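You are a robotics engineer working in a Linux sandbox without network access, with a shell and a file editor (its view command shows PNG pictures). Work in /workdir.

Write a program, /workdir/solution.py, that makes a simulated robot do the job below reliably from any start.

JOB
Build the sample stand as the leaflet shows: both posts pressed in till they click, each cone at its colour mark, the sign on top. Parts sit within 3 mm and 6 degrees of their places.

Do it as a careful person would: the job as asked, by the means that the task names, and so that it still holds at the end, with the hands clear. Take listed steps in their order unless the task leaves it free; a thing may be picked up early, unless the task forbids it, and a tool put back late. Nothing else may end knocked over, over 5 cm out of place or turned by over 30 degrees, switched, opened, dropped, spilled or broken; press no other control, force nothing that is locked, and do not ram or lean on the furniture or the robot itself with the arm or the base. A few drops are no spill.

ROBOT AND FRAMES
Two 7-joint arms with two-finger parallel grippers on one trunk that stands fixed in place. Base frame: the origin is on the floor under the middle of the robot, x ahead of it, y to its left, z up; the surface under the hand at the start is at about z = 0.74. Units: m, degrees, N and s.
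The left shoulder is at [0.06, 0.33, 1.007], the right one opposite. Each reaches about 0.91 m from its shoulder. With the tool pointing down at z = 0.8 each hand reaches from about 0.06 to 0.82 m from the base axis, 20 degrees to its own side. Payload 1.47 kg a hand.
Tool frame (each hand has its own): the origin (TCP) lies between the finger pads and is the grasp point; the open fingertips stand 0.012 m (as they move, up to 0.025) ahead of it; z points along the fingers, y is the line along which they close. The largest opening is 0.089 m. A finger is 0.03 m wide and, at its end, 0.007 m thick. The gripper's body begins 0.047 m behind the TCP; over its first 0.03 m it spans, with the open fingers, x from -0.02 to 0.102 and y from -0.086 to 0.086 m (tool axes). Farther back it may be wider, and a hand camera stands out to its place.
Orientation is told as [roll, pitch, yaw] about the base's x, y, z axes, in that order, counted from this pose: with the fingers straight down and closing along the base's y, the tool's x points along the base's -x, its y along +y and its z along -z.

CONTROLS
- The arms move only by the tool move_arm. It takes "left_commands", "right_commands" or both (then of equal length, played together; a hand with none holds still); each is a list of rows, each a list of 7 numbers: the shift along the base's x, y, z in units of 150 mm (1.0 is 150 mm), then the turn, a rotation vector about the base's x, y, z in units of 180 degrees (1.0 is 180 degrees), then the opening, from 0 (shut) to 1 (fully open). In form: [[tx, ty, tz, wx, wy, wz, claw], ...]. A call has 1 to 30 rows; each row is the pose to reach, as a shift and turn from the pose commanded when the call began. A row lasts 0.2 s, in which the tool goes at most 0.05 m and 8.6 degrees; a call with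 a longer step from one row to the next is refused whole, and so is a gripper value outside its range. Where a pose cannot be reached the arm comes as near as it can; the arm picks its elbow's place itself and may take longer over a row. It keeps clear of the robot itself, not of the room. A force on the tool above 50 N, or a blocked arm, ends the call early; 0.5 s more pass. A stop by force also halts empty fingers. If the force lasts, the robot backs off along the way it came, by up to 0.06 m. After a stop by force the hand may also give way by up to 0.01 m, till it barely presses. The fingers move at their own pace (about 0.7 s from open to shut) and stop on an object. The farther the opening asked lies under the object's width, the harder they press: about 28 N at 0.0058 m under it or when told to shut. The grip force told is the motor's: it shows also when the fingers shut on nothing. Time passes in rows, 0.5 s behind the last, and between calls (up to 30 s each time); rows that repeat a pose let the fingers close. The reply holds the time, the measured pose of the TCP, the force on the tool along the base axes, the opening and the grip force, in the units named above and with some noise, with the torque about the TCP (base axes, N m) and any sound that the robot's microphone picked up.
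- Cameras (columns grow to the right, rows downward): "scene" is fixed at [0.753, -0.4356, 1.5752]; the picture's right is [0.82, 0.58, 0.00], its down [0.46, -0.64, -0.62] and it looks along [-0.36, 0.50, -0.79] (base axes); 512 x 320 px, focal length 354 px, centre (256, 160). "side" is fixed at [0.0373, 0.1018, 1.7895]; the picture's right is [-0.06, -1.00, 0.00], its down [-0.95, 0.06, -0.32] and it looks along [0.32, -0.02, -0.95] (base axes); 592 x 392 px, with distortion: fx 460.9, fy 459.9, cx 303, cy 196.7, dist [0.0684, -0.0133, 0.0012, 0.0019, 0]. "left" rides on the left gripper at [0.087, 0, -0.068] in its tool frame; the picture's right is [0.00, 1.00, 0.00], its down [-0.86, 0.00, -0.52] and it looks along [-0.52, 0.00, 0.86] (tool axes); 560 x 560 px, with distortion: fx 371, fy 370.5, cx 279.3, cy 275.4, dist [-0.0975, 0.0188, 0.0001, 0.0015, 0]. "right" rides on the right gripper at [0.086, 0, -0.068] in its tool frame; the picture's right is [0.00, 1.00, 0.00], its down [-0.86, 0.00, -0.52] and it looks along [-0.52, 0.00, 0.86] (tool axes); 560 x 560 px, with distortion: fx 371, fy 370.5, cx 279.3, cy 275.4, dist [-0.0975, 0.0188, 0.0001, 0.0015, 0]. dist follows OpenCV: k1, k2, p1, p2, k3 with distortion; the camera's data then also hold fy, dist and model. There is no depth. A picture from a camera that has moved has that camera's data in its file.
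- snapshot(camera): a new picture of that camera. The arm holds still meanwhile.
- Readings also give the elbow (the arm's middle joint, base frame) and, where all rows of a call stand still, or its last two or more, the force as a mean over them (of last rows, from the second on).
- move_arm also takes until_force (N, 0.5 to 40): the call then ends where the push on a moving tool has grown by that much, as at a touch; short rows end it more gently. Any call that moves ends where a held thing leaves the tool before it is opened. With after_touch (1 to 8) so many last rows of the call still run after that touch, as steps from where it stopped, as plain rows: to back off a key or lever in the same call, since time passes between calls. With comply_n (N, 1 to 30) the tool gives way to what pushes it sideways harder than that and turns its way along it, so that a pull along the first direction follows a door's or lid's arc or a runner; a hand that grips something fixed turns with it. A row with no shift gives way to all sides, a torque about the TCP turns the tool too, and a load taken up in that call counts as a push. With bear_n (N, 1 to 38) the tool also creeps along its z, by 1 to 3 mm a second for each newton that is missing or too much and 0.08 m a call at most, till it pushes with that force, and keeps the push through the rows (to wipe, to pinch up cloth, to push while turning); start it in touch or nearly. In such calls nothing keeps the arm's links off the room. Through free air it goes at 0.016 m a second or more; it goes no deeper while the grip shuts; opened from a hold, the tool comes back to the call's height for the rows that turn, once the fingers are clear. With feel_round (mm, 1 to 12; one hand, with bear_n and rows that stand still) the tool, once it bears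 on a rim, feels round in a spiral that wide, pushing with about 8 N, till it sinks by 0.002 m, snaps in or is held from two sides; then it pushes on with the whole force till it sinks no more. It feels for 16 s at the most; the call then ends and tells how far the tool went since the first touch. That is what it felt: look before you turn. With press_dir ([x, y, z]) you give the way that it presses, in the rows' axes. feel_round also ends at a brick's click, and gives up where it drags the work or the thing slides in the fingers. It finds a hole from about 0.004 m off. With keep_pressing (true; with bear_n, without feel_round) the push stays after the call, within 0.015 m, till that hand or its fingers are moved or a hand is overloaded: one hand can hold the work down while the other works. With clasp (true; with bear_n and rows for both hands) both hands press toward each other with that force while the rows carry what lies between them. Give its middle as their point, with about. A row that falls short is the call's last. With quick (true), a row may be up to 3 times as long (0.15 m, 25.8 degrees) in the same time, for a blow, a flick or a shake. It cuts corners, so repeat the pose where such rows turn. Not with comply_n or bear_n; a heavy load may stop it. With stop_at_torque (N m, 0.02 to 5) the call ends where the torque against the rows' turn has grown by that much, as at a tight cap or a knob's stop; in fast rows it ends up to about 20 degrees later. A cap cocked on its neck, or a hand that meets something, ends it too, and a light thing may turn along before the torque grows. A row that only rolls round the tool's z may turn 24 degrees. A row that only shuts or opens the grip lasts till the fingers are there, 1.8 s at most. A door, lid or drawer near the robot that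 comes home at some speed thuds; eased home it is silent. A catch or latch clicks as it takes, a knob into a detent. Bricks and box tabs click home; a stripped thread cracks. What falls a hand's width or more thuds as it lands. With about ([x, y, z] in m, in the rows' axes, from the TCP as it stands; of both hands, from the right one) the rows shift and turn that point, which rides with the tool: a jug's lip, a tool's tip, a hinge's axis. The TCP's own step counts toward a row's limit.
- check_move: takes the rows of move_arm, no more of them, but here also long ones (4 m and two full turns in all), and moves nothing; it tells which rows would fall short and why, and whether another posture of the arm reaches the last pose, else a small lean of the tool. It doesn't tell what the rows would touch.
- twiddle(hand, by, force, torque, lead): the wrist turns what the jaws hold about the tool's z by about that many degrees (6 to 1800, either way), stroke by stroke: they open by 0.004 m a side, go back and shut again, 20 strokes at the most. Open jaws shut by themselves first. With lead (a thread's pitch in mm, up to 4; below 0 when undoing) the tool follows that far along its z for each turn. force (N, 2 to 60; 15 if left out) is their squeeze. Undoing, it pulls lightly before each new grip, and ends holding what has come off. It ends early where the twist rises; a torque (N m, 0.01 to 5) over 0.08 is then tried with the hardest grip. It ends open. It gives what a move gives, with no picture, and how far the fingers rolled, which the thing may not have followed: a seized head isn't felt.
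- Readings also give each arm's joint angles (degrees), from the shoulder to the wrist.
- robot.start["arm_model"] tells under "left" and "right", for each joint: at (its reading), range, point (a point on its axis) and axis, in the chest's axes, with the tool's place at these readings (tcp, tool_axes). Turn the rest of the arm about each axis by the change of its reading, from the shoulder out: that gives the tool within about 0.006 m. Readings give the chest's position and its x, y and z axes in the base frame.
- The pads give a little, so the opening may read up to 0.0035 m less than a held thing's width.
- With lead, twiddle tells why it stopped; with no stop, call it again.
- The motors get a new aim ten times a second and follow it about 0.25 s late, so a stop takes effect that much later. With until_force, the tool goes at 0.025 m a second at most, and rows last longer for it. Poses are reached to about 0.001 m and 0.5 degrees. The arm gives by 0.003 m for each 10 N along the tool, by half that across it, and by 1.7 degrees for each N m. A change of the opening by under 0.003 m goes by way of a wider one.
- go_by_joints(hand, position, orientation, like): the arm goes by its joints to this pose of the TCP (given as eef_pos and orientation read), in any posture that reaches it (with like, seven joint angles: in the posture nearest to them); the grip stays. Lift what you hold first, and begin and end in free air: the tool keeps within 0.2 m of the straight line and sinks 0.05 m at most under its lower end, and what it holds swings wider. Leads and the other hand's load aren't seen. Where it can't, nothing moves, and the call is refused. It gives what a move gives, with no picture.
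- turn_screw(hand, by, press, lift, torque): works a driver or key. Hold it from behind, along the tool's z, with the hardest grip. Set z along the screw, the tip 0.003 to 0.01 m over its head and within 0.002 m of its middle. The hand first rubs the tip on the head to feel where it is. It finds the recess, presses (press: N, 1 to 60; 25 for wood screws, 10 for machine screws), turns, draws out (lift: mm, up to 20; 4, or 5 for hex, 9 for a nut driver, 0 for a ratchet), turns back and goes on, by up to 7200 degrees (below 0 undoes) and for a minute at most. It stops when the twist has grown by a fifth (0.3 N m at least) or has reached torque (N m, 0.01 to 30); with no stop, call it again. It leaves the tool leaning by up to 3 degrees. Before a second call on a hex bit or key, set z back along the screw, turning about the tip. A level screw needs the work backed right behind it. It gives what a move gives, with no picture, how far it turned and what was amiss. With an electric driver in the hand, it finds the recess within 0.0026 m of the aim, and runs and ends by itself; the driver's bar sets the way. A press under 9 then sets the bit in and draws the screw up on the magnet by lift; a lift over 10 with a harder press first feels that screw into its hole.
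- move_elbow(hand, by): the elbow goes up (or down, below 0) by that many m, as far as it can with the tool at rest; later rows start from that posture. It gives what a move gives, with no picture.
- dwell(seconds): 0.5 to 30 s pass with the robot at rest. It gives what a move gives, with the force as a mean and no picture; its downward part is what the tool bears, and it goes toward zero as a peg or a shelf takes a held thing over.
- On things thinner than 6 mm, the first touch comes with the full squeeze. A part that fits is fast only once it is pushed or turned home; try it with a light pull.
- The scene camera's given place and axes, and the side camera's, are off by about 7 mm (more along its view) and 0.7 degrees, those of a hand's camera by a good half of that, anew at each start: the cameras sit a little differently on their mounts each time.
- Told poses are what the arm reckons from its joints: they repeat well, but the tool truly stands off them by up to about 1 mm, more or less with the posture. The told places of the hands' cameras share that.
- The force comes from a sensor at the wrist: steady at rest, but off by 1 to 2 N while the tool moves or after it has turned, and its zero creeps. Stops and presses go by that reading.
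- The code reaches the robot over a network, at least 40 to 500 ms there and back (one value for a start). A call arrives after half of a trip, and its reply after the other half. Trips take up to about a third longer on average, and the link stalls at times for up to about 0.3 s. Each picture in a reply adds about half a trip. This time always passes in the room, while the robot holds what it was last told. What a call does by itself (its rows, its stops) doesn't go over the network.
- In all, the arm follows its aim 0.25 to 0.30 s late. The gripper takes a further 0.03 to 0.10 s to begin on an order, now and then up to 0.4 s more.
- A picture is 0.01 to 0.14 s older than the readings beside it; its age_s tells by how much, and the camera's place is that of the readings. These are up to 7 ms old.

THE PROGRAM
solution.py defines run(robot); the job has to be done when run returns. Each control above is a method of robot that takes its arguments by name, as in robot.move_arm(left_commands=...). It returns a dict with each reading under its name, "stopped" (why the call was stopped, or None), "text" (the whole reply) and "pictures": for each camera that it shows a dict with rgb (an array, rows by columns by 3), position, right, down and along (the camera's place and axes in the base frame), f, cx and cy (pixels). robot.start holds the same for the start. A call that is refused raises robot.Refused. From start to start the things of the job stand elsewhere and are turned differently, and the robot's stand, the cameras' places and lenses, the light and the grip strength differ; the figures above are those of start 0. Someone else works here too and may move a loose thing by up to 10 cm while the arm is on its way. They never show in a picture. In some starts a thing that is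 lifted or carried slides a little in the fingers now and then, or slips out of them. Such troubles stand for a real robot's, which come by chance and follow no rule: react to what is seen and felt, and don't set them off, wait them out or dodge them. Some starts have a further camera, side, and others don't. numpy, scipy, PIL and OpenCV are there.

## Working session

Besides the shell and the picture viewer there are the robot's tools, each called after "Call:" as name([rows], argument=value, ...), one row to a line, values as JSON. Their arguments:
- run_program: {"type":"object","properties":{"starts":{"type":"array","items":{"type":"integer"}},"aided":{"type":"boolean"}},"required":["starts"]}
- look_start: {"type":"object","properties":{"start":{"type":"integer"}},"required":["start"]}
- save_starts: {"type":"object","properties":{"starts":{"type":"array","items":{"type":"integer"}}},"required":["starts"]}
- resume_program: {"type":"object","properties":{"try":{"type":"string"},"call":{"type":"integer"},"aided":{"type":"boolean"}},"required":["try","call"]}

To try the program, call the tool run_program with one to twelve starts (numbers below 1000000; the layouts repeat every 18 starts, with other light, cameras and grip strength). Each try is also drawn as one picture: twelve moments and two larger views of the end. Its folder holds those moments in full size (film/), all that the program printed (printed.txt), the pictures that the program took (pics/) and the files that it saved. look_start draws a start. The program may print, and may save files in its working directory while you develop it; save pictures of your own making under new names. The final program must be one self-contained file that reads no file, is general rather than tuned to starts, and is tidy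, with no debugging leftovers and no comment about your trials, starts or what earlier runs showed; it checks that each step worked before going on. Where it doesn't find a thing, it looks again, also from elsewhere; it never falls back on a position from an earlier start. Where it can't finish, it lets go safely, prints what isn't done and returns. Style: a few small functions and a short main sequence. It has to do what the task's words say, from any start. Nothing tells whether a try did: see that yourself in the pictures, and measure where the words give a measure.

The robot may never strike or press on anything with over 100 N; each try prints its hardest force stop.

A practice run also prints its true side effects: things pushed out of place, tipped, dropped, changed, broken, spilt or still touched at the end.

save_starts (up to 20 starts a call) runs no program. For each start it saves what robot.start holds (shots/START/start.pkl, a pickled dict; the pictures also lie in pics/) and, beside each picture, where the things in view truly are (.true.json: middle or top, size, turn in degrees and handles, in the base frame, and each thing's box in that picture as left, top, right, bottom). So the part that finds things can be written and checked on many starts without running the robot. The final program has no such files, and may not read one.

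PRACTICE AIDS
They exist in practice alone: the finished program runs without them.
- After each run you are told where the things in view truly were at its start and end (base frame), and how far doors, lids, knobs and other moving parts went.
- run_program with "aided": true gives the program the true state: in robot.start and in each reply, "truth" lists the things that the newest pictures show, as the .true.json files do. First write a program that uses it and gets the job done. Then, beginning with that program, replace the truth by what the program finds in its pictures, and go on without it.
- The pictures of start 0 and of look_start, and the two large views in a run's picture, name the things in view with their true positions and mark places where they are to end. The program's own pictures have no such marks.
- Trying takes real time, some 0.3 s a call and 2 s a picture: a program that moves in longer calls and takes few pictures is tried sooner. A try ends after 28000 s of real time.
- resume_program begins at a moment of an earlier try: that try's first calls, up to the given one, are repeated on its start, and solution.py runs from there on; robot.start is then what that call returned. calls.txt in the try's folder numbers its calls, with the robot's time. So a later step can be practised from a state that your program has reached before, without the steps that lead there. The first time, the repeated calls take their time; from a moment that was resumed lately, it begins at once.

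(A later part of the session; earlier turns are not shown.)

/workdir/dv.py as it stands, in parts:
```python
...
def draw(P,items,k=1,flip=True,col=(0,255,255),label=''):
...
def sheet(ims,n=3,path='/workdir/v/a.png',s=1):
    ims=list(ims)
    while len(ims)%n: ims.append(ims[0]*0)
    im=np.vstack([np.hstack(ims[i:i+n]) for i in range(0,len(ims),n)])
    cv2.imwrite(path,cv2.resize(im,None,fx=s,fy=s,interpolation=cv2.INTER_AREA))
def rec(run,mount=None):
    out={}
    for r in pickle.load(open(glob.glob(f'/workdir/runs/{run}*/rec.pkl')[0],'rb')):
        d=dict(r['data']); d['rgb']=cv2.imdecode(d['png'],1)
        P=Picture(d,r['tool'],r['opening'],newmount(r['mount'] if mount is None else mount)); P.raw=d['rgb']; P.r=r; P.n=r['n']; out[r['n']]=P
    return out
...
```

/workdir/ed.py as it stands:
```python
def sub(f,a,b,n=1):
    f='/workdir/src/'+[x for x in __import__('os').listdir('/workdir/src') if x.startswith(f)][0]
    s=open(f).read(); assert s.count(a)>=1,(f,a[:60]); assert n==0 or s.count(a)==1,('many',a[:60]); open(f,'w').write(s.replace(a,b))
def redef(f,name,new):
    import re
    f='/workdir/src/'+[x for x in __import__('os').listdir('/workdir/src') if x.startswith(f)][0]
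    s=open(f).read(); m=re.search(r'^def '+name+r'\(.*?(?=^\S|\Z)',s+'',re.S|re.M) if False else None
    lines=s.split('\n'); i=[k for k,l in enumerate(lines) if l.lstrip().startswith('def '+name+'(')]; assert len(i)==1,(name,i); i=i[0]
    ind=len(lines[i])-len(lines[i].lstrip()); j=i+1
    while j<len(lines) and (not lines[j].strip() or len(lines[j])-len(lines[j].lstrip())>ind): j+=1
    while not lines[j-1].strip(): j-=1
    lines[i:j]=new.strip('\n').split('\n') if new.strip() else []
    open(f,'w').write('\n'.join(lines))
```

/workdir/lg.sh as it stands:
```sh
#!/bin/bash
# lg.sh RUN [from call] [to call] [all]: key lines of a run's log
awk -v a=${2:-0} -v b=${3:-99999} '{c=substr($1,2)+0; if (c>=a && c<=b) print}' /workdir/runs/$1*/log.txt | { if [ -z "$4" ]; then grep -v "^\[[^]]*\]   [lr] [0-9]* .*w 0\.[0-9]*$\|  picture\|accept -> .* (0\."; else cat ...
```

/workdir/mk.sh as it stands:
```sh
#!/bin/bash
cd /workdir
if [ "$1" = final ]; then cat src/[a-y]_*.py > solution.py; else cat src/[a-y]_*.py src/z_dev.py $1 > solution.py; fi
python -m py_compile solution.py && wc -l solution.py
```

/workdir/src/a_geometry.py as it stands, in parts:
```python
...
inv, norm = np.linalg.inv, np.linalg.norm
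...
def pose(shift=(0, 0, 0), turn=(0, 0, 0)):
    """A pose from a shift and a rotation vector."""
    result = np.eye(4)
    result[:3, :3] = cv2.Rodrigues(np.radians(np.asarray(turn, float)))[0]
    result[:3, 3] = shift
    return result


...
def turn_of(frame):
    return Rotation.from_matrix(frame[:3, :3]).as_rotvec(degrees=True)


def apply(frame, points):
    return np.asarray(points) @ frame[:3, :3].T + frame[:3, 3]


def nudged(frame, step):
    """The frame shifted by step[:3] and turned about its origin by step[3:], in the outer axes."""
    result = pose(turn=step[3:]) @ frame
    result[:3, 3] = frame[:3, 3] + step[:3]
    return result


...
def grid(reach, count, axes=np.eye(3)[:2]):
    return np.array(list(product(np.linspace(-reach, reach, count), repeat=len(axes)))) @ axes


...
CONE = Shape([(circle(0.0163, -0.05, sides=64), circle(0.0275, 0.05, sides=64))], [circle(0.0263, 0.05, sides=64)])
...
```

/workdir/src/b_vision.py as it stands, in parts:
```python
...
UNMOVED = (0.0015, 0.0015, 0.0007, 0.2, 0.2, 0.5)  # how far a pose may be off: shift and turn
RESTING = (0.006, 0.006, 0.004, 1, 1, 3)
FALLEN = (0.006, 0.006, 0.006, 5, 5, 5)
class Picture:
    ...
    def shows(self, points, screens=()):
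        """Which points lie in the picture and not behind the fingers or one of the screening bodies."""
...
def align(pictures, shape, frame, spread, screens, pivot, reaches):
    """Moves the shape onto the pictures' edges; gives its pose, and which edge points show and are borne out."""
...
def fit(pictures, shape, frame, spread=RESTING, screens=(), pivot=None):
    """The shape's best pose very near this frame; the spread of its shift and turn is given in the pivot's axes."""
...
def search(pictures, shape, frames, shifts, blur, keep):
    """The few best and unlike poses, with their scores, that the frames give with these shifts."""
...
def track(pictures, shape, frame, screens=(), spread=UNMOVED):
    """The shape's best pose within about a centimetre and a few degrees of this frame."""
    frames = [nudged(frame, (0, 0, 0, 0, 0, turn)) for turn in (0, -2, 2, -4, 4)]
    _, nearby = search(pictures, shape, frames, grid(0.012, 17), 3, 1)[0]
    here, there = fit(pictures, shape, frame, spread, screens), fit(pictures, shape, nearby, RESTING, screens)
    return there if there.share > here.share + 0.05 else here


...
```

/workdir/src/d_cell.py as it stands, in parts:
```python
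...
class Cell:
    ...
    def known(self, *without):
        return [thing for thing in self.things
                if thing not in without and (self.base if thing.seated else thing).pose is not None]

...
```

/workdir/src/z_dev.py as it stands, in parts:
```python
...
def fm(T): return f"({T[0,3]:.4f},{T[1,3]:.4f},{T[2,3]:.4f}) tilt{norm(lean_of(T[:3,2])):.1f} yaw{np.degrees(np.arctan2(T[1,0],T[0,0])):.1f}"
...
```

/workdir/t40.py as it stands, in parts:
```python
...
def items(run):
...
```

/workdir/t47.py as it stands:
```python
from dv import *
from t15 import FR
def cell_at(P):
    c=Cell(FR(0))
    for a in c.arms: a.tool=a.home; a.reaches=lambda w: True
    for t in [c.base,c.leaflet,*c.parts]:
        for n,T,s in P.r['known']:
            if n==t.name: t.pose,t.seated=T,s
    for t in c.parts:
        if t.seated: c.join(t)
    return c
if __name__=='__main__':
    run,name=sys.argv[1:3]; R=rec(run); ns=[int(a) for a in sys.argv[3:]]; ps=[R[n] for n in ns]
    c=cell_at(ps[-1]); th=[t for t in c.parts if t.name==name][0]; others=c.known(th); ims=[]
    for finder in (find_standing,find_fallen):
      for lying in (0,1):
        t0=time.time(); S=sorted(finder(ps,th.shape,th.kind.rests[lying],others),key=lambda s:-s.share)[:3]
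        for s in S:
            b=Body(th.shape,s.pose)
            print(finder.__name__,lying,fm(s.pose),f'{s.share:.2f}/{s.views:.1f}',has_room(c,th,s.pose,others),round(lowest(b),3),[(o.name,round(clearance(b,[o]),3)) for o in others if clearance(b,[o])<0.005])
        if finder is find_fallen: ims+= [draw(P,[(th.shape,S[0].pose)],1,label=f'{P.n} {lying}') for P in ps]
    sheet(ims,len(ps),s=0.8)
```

```bash
cd /workdir && W=190 ./lg.sh 033_start33 0 100 | grep -v "picture\|accept" | head -80; python - <<'E'
from dv import *
R=rec('033_start33'); print(len(R))
E
```

```text
[0] mount =========== sign
[2] track -> SIGN (0.3551,0.0444,0.8290) tilt25.6 yaw5.4 share 0.94 views 0.9
[2] is_seated -> False [ -25.5  -79.4 -104.4]
[3] plan_pick -> right grip 1 (0.3126,0.0410,0.8302) tilt5.8 yaw4.8
[6] track -> SIGN (0.3555,0.0448,0.8285) tilt25.6 yaw5.4 share 0.78 views 0.9
[9] track -> SIGN (0.3562,0.0449,0.8285) tilt25.6 yaw5.3 share 0.85 views 0.5
[16] track -> SIGN (0.4354,0.0191,0.9336) yaw-89.8 share 0.14 views 0.8
[18] track -> SIGN (0.4348,0.0186,0.9335) yaw-89.7 share 0.14 views 1.0
[20] track -> SIGN (0.3515,0.0446,0.8286) tilt25.2 yaw4.9 share 0.80 views 0.8
[20] is_seated -> False [ -25.7  -83.  -104.8]
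[23] track -> BASE_WITH_PLATE (0.4341,0.0195,0.7624) yaw-89.8 share 0.77 views 0.8
[24] plan_pick -> right grip 1 (0.3090,0.0417,0.8302) tilt5.5 yaw4.2
[27] track -> SIGN (0.3521,0.0446,0.8285) tilt25.2 yaw4.9 share 0.79 views 0.9
[30] track -> SIGN (0.3529,0.0449,0.8284) tilt25.2 yaw4.9 share 0.84 views 0.6
[34] track_held -> SIGN (0.3527,0.0450,0.8690) tilt25.3 yaw5.4 share 0.80 views 0.3 moved(tool) [0.5 0.2 0.4] [ 0.   0.1 -0. ]
[37] track_held -> SIGN (0.3538,0.0191,0.9669) tilt0.4 yaw-89.9 share 0.82 views 0.3 moved(tool) [-0.2 -0.1  0.3] [ 0.1 -0.3  0. ]
[37] track -> BASE_WITH_PLATE (0.4344,0.0193,0.7625) yaw-89.9 share 0.82 views 0.5
[37] measure_stand -> (0.4345,0.0193,0.7624) yaw-89.9
[39] track_held -> SIGN (0.4350,0.0196,0.9670) tilt0.3 yaw-89.9 share 0.81 views 0.3 moved(tool) [0.  0.  0.2] [-0.1  0.2 -0. ]
[40] insert goal (0.4343,0.0566,0.9535) tilt19.9 yaw-89.9 off [-0.5 -0.4 18.9] [ 0.26 -0.09 -0.04]
[41]   r 12 uf4 [0.4343, 0.0564, 0.9526] [0.1, 19.7, -89.9] F [-0.1, -0.3, 0.8] w 0.0039 STOP 12 (right hand): the force on the tool change
[41] insert -> True off [-0.  -0.2 -0.9] [-0.24 -0.09 -0.04]
[46] track -> SIGN (0.4348,0.0198,0.9327) tilt0.2 yaw-90.0 share 0.83 views 0.9
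[46] is_seated -> True [-0.5  0.3 -0.7]
[48] track -> CONE (0.4392,0.0833,0.8213) tilt0.1 yaw-85.9 share 0.62 views 0.5
[48] is_seated -> False [-2.1  4.9 -1.2]
[49] plan_pick -> right grip 0 (0.4344,0.0573,0.9504) yaw-89.9
[52] track -> SIGN (0.4346,0.0196,0.9333) yaw-90.1 share 0.85 views 1.0
[55] track -> SIGN (0.4343,0.0194,0.9331) tilt0.1 yaw-90.1 share 0.86 views 0.8
[60]   r 22 uf3 [0.2901, -0.0921, 0.7952] [-0.1, -0.1, -89.7] F [0.4, -0.4, -0.5] w 0.0039 STOP 19 (right hand): the force on the tool change
[62] mount =========== cone 1
[65] track -> CONE (0.4396,0.0829,0.8189) tilt0.2 yaw-87.9 share 0.68 views 0.7
[65] is_seated -> False [-1.6  5.3 -3.5]
[66] plan_pick -> right grip 0 (0.4396,0.0829,0.8639) yaw92.1
[70] track -> CONE (0.4358,0.0858,0.8189) tilt0.4 yaw-85.9 share 0.53 views 0.7
[73] track -> CONE (0.4357,0.0857,0.8190) yaw-87.9 share 0.40 views 0.6
[74] take TROUBLE it is no longer where it was
[78] track -> CONE (0.4405,0.0825,0.8171) tilt0.2 yaw-84.0 share 0.70 views 0.7
[78] is_seated -> False [-1.3  6.2 -5.4]
[80] track -> BASE_WITH_PLATE (0.4340,0.0190,0.7624) yaw-89.8 share 0.79 views 0.8
[81] plan_pick -> right grip 0 (0.4405,0.0825,0.8621) yaw96.0
[85] track -> CONE (0.4362,0.0877,0.8176) tilt0.3 yaw-81.9 share 0.52 views 0.7
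[88] track -> CONE (0.4361,0.0880,0.8177) yaw-84.0 share 0.32 views 0.6
[89] take TROUBLE it is no longer where it was
[93] track -> CONE (0.4407,0.0825,0.8165) tilt0.2 yaw-84.0 share 0.71 views 0.7
[93] is_seated -> False [-1.2  6.4 -5.9]
[95] track -> BASE_WITH_PLATE (0.4347,0.0193,0.7625) yaw-89.9 share 0.78 views 0.8
[96] plan_pick -> right grip 0 (0.4407,0.0825,0.8615) yaw96.0
[100] track -> CONE (0.4361,0.0884,0.8166) tilt0.5 yaw-84.0 share 0.56 views 0.7
63
```

```bash
cd /workdir && grep -n "picture" runs/033_start33/log.txt | sed -n 14,24p | tr '\n' ' '; cat > t53.py <<'E'
from t47 import *
R=rec('033_start33'); ims=[]
for n in (15,18,19,20,21,22):
    P=R[n]; c=cell_at(P); th=c.cones[0]; others=c.known(th); T=th.pose
    a=track([P],CONE,T,others); out=[a]
    for sp in (FALLEN,(0.004,0.004,0.002,8,8,1)):
        f=a.pose
        for re in ((16,12,8),(8,6)): f=align([P],CONE,f,sp,others,pose(f[:3,3]),re)[0]
        out.append(fit([P],CONE,f,sp,others))
    print(n,*[f'{fm(s.pose)[:32]} {s.share:.2f} |' for s in out]); ims.append(draw(P,[(CONE,out[-1].pose)],1,label=str(n)))
sheet(ims,3,s=0.8)
E
python t53.py
```

```text
77:[48 1132s cpu32]   picture 14 86:[52 1140s cpu32]   picture 15 90:[55 1146s cpu33]   picture 16 102:[65 1170s cpu33]   picture 17 112:[70 1185s cpu36]   picture 18 116:[73 1192s cpu36]   picture 19 123:[78 1206s cpu36]   picture 20 130:[80 1209s cpu36]   picture 21 137:[85 1224s cpu39]   picture 22 141:[88 1231s cpu39]   picture 23 148:[93 1245s cpu39]   picture 24 15 (0.4375,0.0828,0.8212) tilt0.0 y 0.56 | (0.4356,0.0836,0.8211) tilt1.0 y 0.65 | (0.4348,0.0804,0.8214) tilt3.6 y 0.63 |
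18 (0.4358,0.0858,0.8189) tilt0.4 y 0.53 | (0.4326,0.0794,0.8221) tilt8.4 y 0.77 | (0.4326,0.0796,0.8221) tilt8.3 y 0.73 |
19 (0.4357,0.0857,0.8190) tilt0.0 y 0.40 | (0.4329,0.0804,0.8224) tilt6.2 y 0.69 | (0.4328,0.0804,0.8224) tilt6.3 y 0.72 |
20 (0.4405,0.0825,0.8171) tilt0.2 y 0.70 | (0.4342,0.0778,0.8219) tilt7.3 y 0.74 | (0.4351,0.0780,0.8199) tilt7.6 y 0.79 |
21 (0.4396,0.0835,0.8170) tilt0.0 y 0.61 | (0.4334,0.0784,0.8219) tilt7.3 y 0.80 | (0.4342,0.0786,0.8204) tilt7.7 y 0.80 |
22 (0.4362,0.0877,0.8176) tilt0.3 y 0.52 | (0.4333,0.0793,0.8226) tilt7.0 y 0.90 | (0.4334,0.0789,0.8226) tilt8.3 y 0.81 |
```

View /workdir/v/a.png

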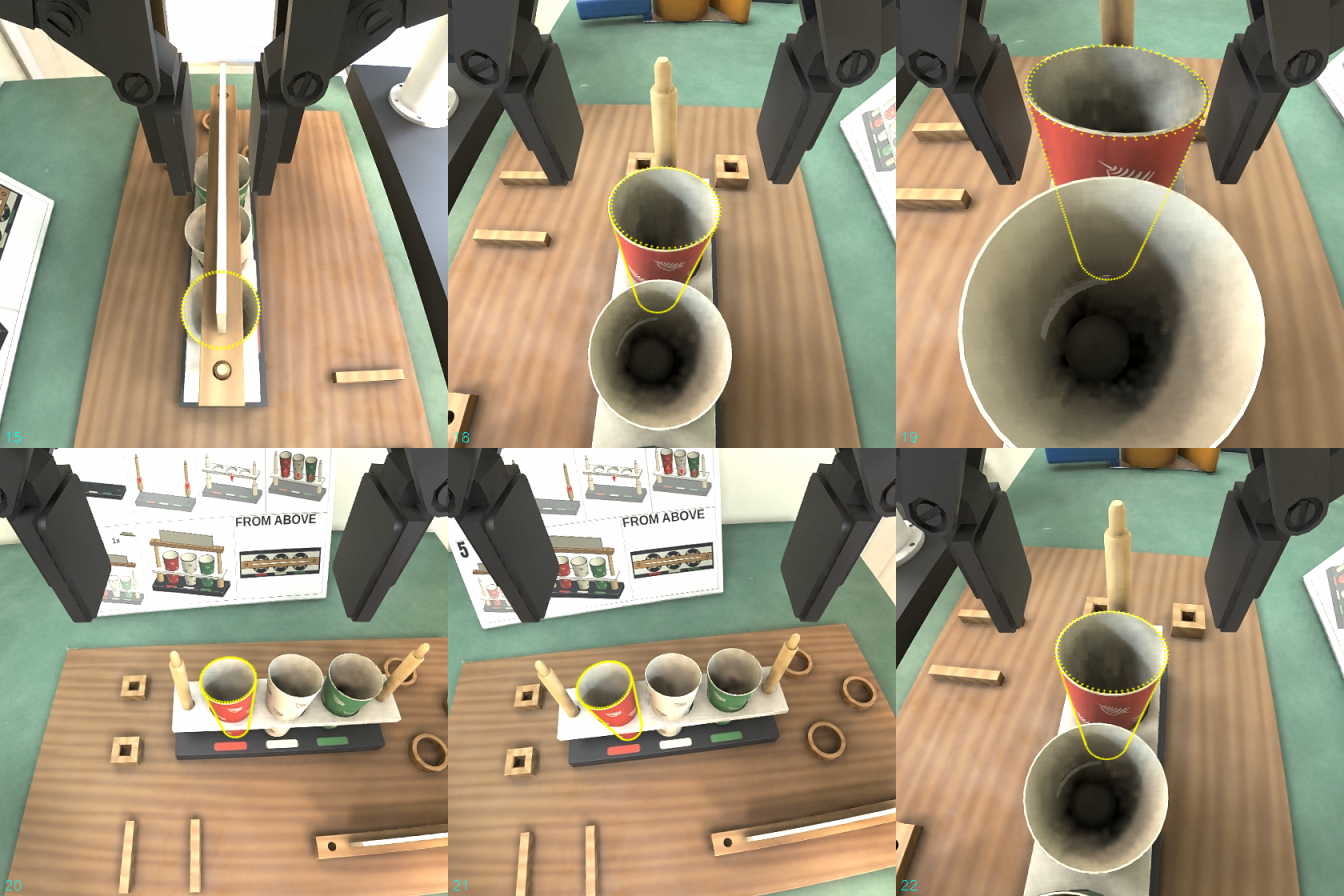

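```bash
cd /workdir && cat > t54.py <<'E'
from t47 import *
for run in sys.argv[1:]:
    R=rec(run); n=0; gains=[]
    for k,P in R.items():
        if k<15 or P.r['load'] is not None: continue
        c=cell_at(P)
        for th in c.known(c.leaflet):
            others=c.known(th)
            if P.shows(apply(th.pose,th.shape.cloud),others).mean()<0.35: continue
            a=track([P],th.shape,th.pose,others)
            if a.share<0.35 or a.views<0.3: continue
            b=fit([P],th.shape,align([P],th.shape,a.pose,FALLEN,others,pose(a.pose[:3,3]),(16,12,8))[0],FALLEN,others); n+=1
            if b.share>a.share+0.08: print(run,k,th.name,th.seated,f'{a.share:.2f}>{b.share:.2f} v{b.views:.1f}',((b.pose-a.pose)[:3,3]*1e3).round(1),round(norm(turn_of(b.pose@inv(a.pose))[:2]),1))
    print(run,n)
E
export OMP_NUM_THREADS=1; (python t54.py 024_start29 024_start30 > d1.txt & python t54.py 024_start28 024_start32 >d2.txt; wait); cat d1.txt d2.txt
```

```text
024_start29 15 hole plate False 0.84>0.96 v0.4 [-1.4  0.8 -4.4] 6.7
024_start29 51 cone 2 True 0.74>0.90 v0.7 [-5.2 -4.9 -4.5] 6.7
024_start29 52 cone 3 False 0.60>0.80 v0.7 [-5.4  1.5 -1.3] 5.9
024_start29 56 cone 3 False 0.67>0.81 v0.7 [ 0.5 -1.  -1.1] 1.8
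024_start29 108
024_start30 35 cone 1 False 0.38>0.76 v0.4 [-1.5  7.6 12.9] 3.0
024_start30 36 hole plate False 0.73>0.86 v0.6 [0.3 0.2 0.1] 1.9
024_start30 42 cone 1 False 0.78>0.95 v1.0 [-0.3 -0.8 -2.7] 0.2
024_start30 43 cone 1 False 0.69>0.79 v1.0 [-0.1 -0.2 -1. ] 0.3
024_start30 65 cone 3 False 0.70>0.86 v1.0 [-1.5  0.1 -2.7] 3.4
024_start30 70 cone 2 True 0.57>0.67 v0.7 [ 8.3 -0.8 -7.7] 3.1
024_start30 74 cone 2 True 0.53>0.64 v0.7 [ 9.2 -1.  -8.2] 3.9
024_start30 167
024_start28 15 hole plate False 0.77>0.94 v0.4 [-1.6  1.  -5. ] 6.9
024_start28 70 cone 2 False 0.79>0.92 v1.0 [-0.  -0.5 -2.1] 0.3
024_start28 80 cone 1 True 0.73>0.88 v0.7 [-1.9  3.  -4.2] 4.9
024_start28 81 cone 3 False 0.54>0.79 v0.7 [-19.   -4.2  -7.2] 17.7
024_start28 95 cone 2 True 0.71>0.88 v1.3 [-3.7  1.9 -4. ] 5.4
024_start28 197
024_start32 17 hole plate False 0.84>0.95 v1.0 [-1.8  4.9 -6.1] 1.5
024_start32 95 sign False 0.67>0.77 v0.8 [-0.1  0.3  0.4] 1.0
024_start32 106 cone 1 True 0.70>0.79 v0.5 [-0.   0.6 -3. ] 2.5
024_start32 186
```

```bash
cd /workdir && python - <<'E'
from ed import *
redef('b','track','''
def track(pictures, shape, frame, screens=(), spread=UNMOVED):
    """The shape's best pose within about a centimetre of this frame; it counts as moved or tipped only if that fits clearly better."""
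    frames = [nudged(frame, (0, 0, 0, 0, 0, turn)) for turn in (0, -2, 2, -4, 4)]
    _, nearby = search(pictures, shape, frames, grid(0.012, 17), 3, 1)[0]
    here, there = fit(pictures, shape, frame, spread, screens), fit(pictures, shape, nearby, RESTING, screens)
    best = there if there.share > here.share + 0.05 else here
    aslant, *_ = align(pictures, shape, best.pose, FALLEN, screens, pose(best.pose[:3, 3]), (16, 12, 8))
    tipped = fit(pictures, shape, aslant, FALLEN, screens)
    return tipped if tipped.share > max(0.6, best.share + 0.2) else best
''')
E
python res.py 033_start33 61 '_skip[:] = [n for n in _skip if n[:4] != "cone"]'; grep -n "set_aside\|  picture 17" runs/033_start33/log.txt | head; sed -n 442,448p runs/033_start33/calls.txt
```

```text
1354 solution.py
picture 17 [('post 1', True), ('post 2', True), ('hole plate', True), ('cone 2', True), ('cone 3', True)]
102:[65 1170s cpu33]   picture 17
442 1155.5 s move_arm
443 1160.4 s move_arm
444 1161.9 s move_arm
445 1163.8 s move_arm
446 1167.9 s move_arm
447 1169.7 s move_arm
448 1170.2 s snapshot
```

Call:
resume_program(try="033_start33", call=445)

```text
start 33: the program ran to its end; ended at 1568 s after 173 calls; force stops 0; side effects: none; picture: runs/034_start33/film.png
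truly, at the start (base frame, m): white hole plate middle [0.29, 0.16, 0.768], turned -90.0 degrees; red sample cone middle [0.445, -0.245, 0.802], turned -90.0 degrees; cream sample cone middle [0.385, -0.17, 0.802], turned -90.0 degrees; green sample cone middle [0.568, -0.169, 0.802], turned -56.0 degrees; header sign middle [0.29, -0.13, 0.778], turned -90.0 degrees; wooden post middle [0.405, 0.21, 0.835], turned -90.0 degrees; wooden post middle [0.495, 0.21, 0.835], turned -90.0 degrees; slate stand base middle [0.435, 0.02, 0.762], turned -90.0 degrees; sample kit board middle [0.405, 0.02, 0.754], turned -90.0 degrees; stand leaflet middle [0.758, 0.114, 0.873], turned -86.0 degrees; blue tape gun middle [0.399, 0.629, 0.769], turned 10.0 degrees
truly, at the end (base frame, m): white hole plate middle [0.435, 0.019, 0.821], turned -90.0 degrees; red sample cone middle [0.435, 0.082, 0.822], turned 88.0 degrees; cream sample cone middle [0.435, 0.02, 0.822], turned -15.0 degrees; green sample cone middle [0.436, -0.042, 0.822], turned -67.0 degrees; header sign middle [0.434, 0.019, 0.933], turned 90.0 degrees; wooden post middle [0.435, 0.128, 0.84], turned -89.0 degrees; wooden post middle [0.435, -0.088, 0.84], turned 110.0 degrees; blue tape gun middle [0.399, 0.629, 0.769], turned 10.0 degrees
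sign: it slipped out of the fingers
sign: it slipped out of the fingers
The stand is built.
calls 173 pictures 48 clock 1567.9 cpu 95
```

```bash
cd /workdir && W=170 ./lg.sh 034_start33 0 180 | grep -v "picture\|accept\|track -> [BC]" | sed -n '/=== sign/,$p' | head -80; grep -B3 "slipped" runs/034_start33/log.txt | grep "   [lr] " | cut -c1-150
```

```text
[57] mount =========== sign
[59] track -> SIGN (0.2893,-0.1347,0.7786) yaw-89.9 share 0.88 views 1.0
[59] is_seated -> False [ 153.5 -145.7 -154.7]
[60] plan_pick -> right grip 0 (0.2892,-0.0967,0.7956) yaw-89.9
[63] track -> SIGN (0.2895,-0.1342,0.7786) yaw-90.0 share 0.84 views 1.0
[66] track -> SIGN (0.2895,-0.1340,0.7785) yaw-89.9 share 0.74 views 0.8
[70] track_held -> SIGN (0.2897,-0.1347,0.8140) tilt1.5 yaw-89.7 share 0.87 views 0.4 moved(tool) [-0.4  0.4  4.5] [-0.   1.7 -0.2]
[72]   r 11  [0.3546, 0.0581, 0.9876] [-0.1, -1.7, -90.1] F [0.0, -0.4, 0.0] w 0.0 heard: thud STOP 11 (right hand): the held thing left the tool
[73] travel TROUBLE it slipped out of the fingers
[73] fit_in TROUBLE it slipped out of the fingers
[76] track -> SIGN (0.4235,0.0288,0.9324) tilt0.1 yaw-92.0 share 0.24 views 0.8
[78] track -> SIGN (0.4346,0.0191,0.9334) yaw-89.9 share 0.14 views 1.0
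[80] track -> SIGN (0.3861,0.0243,0.7725) tilt65.9 yaw92.4 share 0.85 views 0.4
[80] is_seated -> False [  -5.2  -48.3 -160.9]
[83] plan_pick -> None
[87]   r 24 uf3 [0.3641, 0.1471, 0.8012] [0.1, -0.1, 0.0] F [-0.1, 0.5, 0.8] w 0.0 STOP 24 (right hand): the force on the tool change
[92] track -> SIGN (0.3831,0.0184,0.7724) tilt66.2 yaw91.7 share 0.34 views 1.0
[94] track -> SIGN (0.4352,0.0199,0.9333) yaw-89.7 share 0.13 views 1.0
[96] track -> SIGN (0.3536,0.0225,0.7778) yaw91.8 share 0.91 views 1.0
[96] is_seated -> False [  -3.6  -80.8 -155.5]
[100] plan_pick -> right grip 7 (0.3577,-0.1084,0.7816) tilt40.0 yaw-88.2
[104] track -> SIGN (0.3537,0.0236,0.7777) yaw91.9 share 0.86 views 0.6
[106]   r 15 uf4 [0.3583, -0.1064, 0.7802] [0.2, 40.2, -87.9] F [-0.2, 0.2, 0.4] w 0.0406 STOP 15 (right hand): the force on the tool change
[107] track -> SIGN (0.3538,0.0231,0.7775) yaw91.9 share 0.78 views 0.5
[111] track_held -> SIGN (0.3533,0.0234,0.8153) tilt0.7 yaw91.9 share 0.78 views 0.5 moved(tool) [-0.6 -1.2  1.1] [ 0.5 -0.4 -0.2]
[111] hand_over 
[113]   r 8  [0.3507, -0.0855, 0.9481] [0.1, 30.6, -89.9] F [0.4, 0.2, 0.1] w 0.0 STOP 8 (right hand): the held thing left the tool;
[114] travel TROUBLE it slipped out of the fingers
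[114] hand_over TROUBLE it slipped out of the fingers
[117] track -> SIGN (0.4344,0.0192,0.9333) yaw-89.8 share 0.16 views 0.8
[119] track -> SIGN (0.4348,0.0192,0.9334) yaw-90.0 share 0.15 views 0.9
[121] track -> SIGN (0.3505,0.0166,0.7786) yaw90.3 share 0.89 views 1.0
[121] is_seated -> False [   2.4  -83.9 -154.7]
[125] plan_pick -> right grip 7 (0.3511,-0.1144,0.7824) tilt40.0 yaw-89.7
[129] track -> SIGN (0.3499,0.0170,0.7785) yaw90.3 share 0.87 views 0.6
[131]   r 15 uf4 [0.3502, -0.112, 0.7802] [0.0, 40.3, -89.3] F [0.1, 0.0, 0.3] w 0.0402 STOP 15 (right hand): the force on the tool change
[132] track -> SIGN (0.3502,0.0171,0.7782) yaw90.3 share 0.87 views 0.5
[136] track_held -> SIGN (0.3508,0.0164,0.8171) tilt0.4 yaw90.1 share 0.74 views 0.5 moved(tool) [-0.6 -0.5  0.4] [ 0.1 -0.2 -0.1]
[136] hand_over 
[139] track_held -> SIGN (0.3498,0.0436,0.9186) tilt10.6 yaw90.0 share 0.85 views 0.5 moved(tool) [-1.3  0.1  1.7] [-0.1 -0.7 -0.1]
[144] track -> SIGN (0.3503,0.0428,0.9186) tilt10.6 yaw90.0 share 0.75 views 1.0
[147] track -> SIGN (0.3502,0.0434,0.9188) tilt10.6 yaw90.0 share 0.62 views 0.9
[153] track_held -> SIGN (0.3508,0.0433,0.9191) tilt10.6 yaw90.0 share 0.70 views 0.3 moved(tool) [ 0.3 -0.   0.2] [ 0.1  0.1 -0. ]
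[157] track_held -> SIGN (0.3544,0.0194,0.9666) tilt0.1 yaw-89.9 share 0.68 views 0.3 moved(tool) [-0.4 -0.1  0.2] [0.1 0.1 0.1]
[157] measure_stand -> (0.4344,0.0192,0.7623) yaw-89.8
[159] track_held -> SIGN (0.4344,0.0189,0.9675) tilt0.3 yaw-90.0 share 0.70 views 0.3 moved(tool) [ 0.1 -0.   0. ] [-0.   0.2  0.1]
[160] insert goal (0.4345,-0.0191,0.9530) tilt20.3 yaw90.3 off [-0.   0.5 19.1] [-0.2   0.16 -0.15]
[161]   l 13 uf4 [0.4339, -0.0182, 0.9523] [0.1, -20.1, 90.1] F [0.3, 0.6, 0.2] w 0.0039 STOP 13 (left hand): the force on the tool changed
[161] insert -> True off [-0.6  0.9 -0.7] [-0.2   0.07 -0.18]
[166] track -> SIGN (0.4350,0.0192,0.9327) tilt0.2 yaw-90.0 share 0.83 views 0.9
[166] is_seated -> True [-0.   0.6 -0.7]
[168] is_seated -> True [-0.7  1.   0.1]
[168] is_centred -> True
[170] is_seated -> True [-0.1  1.   0.1]
[170] is_centred -> True
[172] is_seated -> True [-0.1  1.7  0.2]
[172] is_centred -> True
[72 1309s cpu12]   r 11  [0.3546, 0.0581, 0.9876] [-0.1, -1.7, -90.1] F [0.0, -0.4, 0.0] w 0.0 heard: thud stopped in row 11 (right hand): the held th
[73 1310s cpu12]   r 1  [0.3546, 0.0582, 0.9876] [-0.1, -1.7, -90.1] F [0.0, -0.3, 0.1] w 0.0082
[113 1437s cpu86]   r 8  [0.3507, -0.0855, 0.9481] [0.1, 30.6, -89.9] F [0.4, 0.2, 0.1] w 0.0 stopped in row 8 (right hand): the held thing left the t
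[114 1438s cpu86]   r 1  [0.3507, -0.0855, 0.9479] [0.0, 30.6, -89.9] F [0.1, 0.1, 0.0] w 0.0269
```

```bash
cd /workdir && cp -r src src_034 && ./mk.sh final && awk 'length>130{print FILENAME": "FNR": "length": "$0}' src/[a-e]*.py; python -m pyflakes solution.py 2>&1 | head
```

```text
1255 solution.py
src/a_geometry.py: 204: 131: FINGERTIPS = Shape([], strokes=[np.array(stroke) * (1, side, 1) for side in (1, -1) for stroke in (  # as the camera sees them open
src/a_geometry.py: 219: 135:     return [[rectangle((-0.015, 0.015), sorted((side * opening / 2, side * (opening / 2 + thickness))), z) for z, thickness in profile]
src/b_vision.py: 181: 132:     likely = [search(pictures, shape, [nudged(frame, (0, 0, 0, 0, 0, turn)) for turn in np.arange(-4.5, 5, 1.5)], shifts, 2.5, 1)[0]
src/b_vision.py: 207: 135:     """The shape's best pose within about a centimetre of this frame; it counts as moved or tipped only if that fits clearly better."""
src/d_cell.py: 17: 131:     return [grip(width, point, square + lean, depth + abs(lean) / 3600, spin, roll, passes) for lean in leans for spin in (0, 180)]
src/d_cell.py: 29: 166:              + [way for height in (-0.003, 0.019, 0.042, 0.065) for way in pickups(0.013, (0, 0, height), 0.019 + height / 40, square=93, passes=1 + (height > 0.03))]
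src/d_cell.py: 32: 135:               [grip(0.058, (along, 0, 0), lean, depth) for along in (0.012, 0.05, -0.05) for lean in LEANS for depth in (0.010, 0.019)]
src/d_cell.py: 34: 136: CONES = Kind(CONE, 0.5, 1.1, [resting(0.05), resting(0.0217, range(0, 360, 12), (0, 83.6, 0)) + resting(0.05, turn=(0, 180, 0))], ROUND,
src/d_cell.py: 37: 141:                 pickups(min(0.055, 0.047 + 0.22 * height), (0, 0, height), 0.0135, (*LEANS, 35, -35), square=84, passes=1 + (height > 0.03))]
src/d_cell.py: 42: 132:              + [way for roll in (90, -90) for way in pickups(0.012, (0.111, 0, -0.02), 0.019, (0, 20, 40), roll=roll)], 0.014, 0.08)
src/d_cell.py: 106: 132:         return sorted((arm for arm in self.arms if not arm.part), key=lambda arm: norm(arm.shoulder - place) + 0.12 * arm.is_home())
src/d_cell.py: 129: 135: SEARCH_SPOTS = [(0.48, 0.05), (0.48, 0.05), (0.35, 0.3), (0.55, 0.3), (0.58, -0.05), (0.55, -0.3), (0.4, -0.4), (0.33, -0.2), (0.3, 0)]
src/e_task.py: 46: 140:             room = clearance(hand(giving, clear_opening(first.width, LEAVING_GAP)), [hand(taking, clear_opening(second.width, TAKING_GAP))])
src/e_task.py: 48: 140:                 options.append((3 * second.passes + abs(giving[:3, 0] @ taking[:3, 1]) + 2 * abs(taking[2, 0]) - 50 * room, second, taking))
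src/e_task.py: 57: 131:             if (all(30 < arm.angles(tool)[2] < 330 and 0.42 < arm.stretch(tool) < 0.95 for arm, tool in zip((giver, taker), tools))
src/e_task.py: 67: 136:              for cost, tool in holds(cell, arm, part, part.pose, grip, TAKING_GAP, 0.06)[:7:3] for passing in {bool(grip.passes), True}]
python3.13: No module named pyflakes
```

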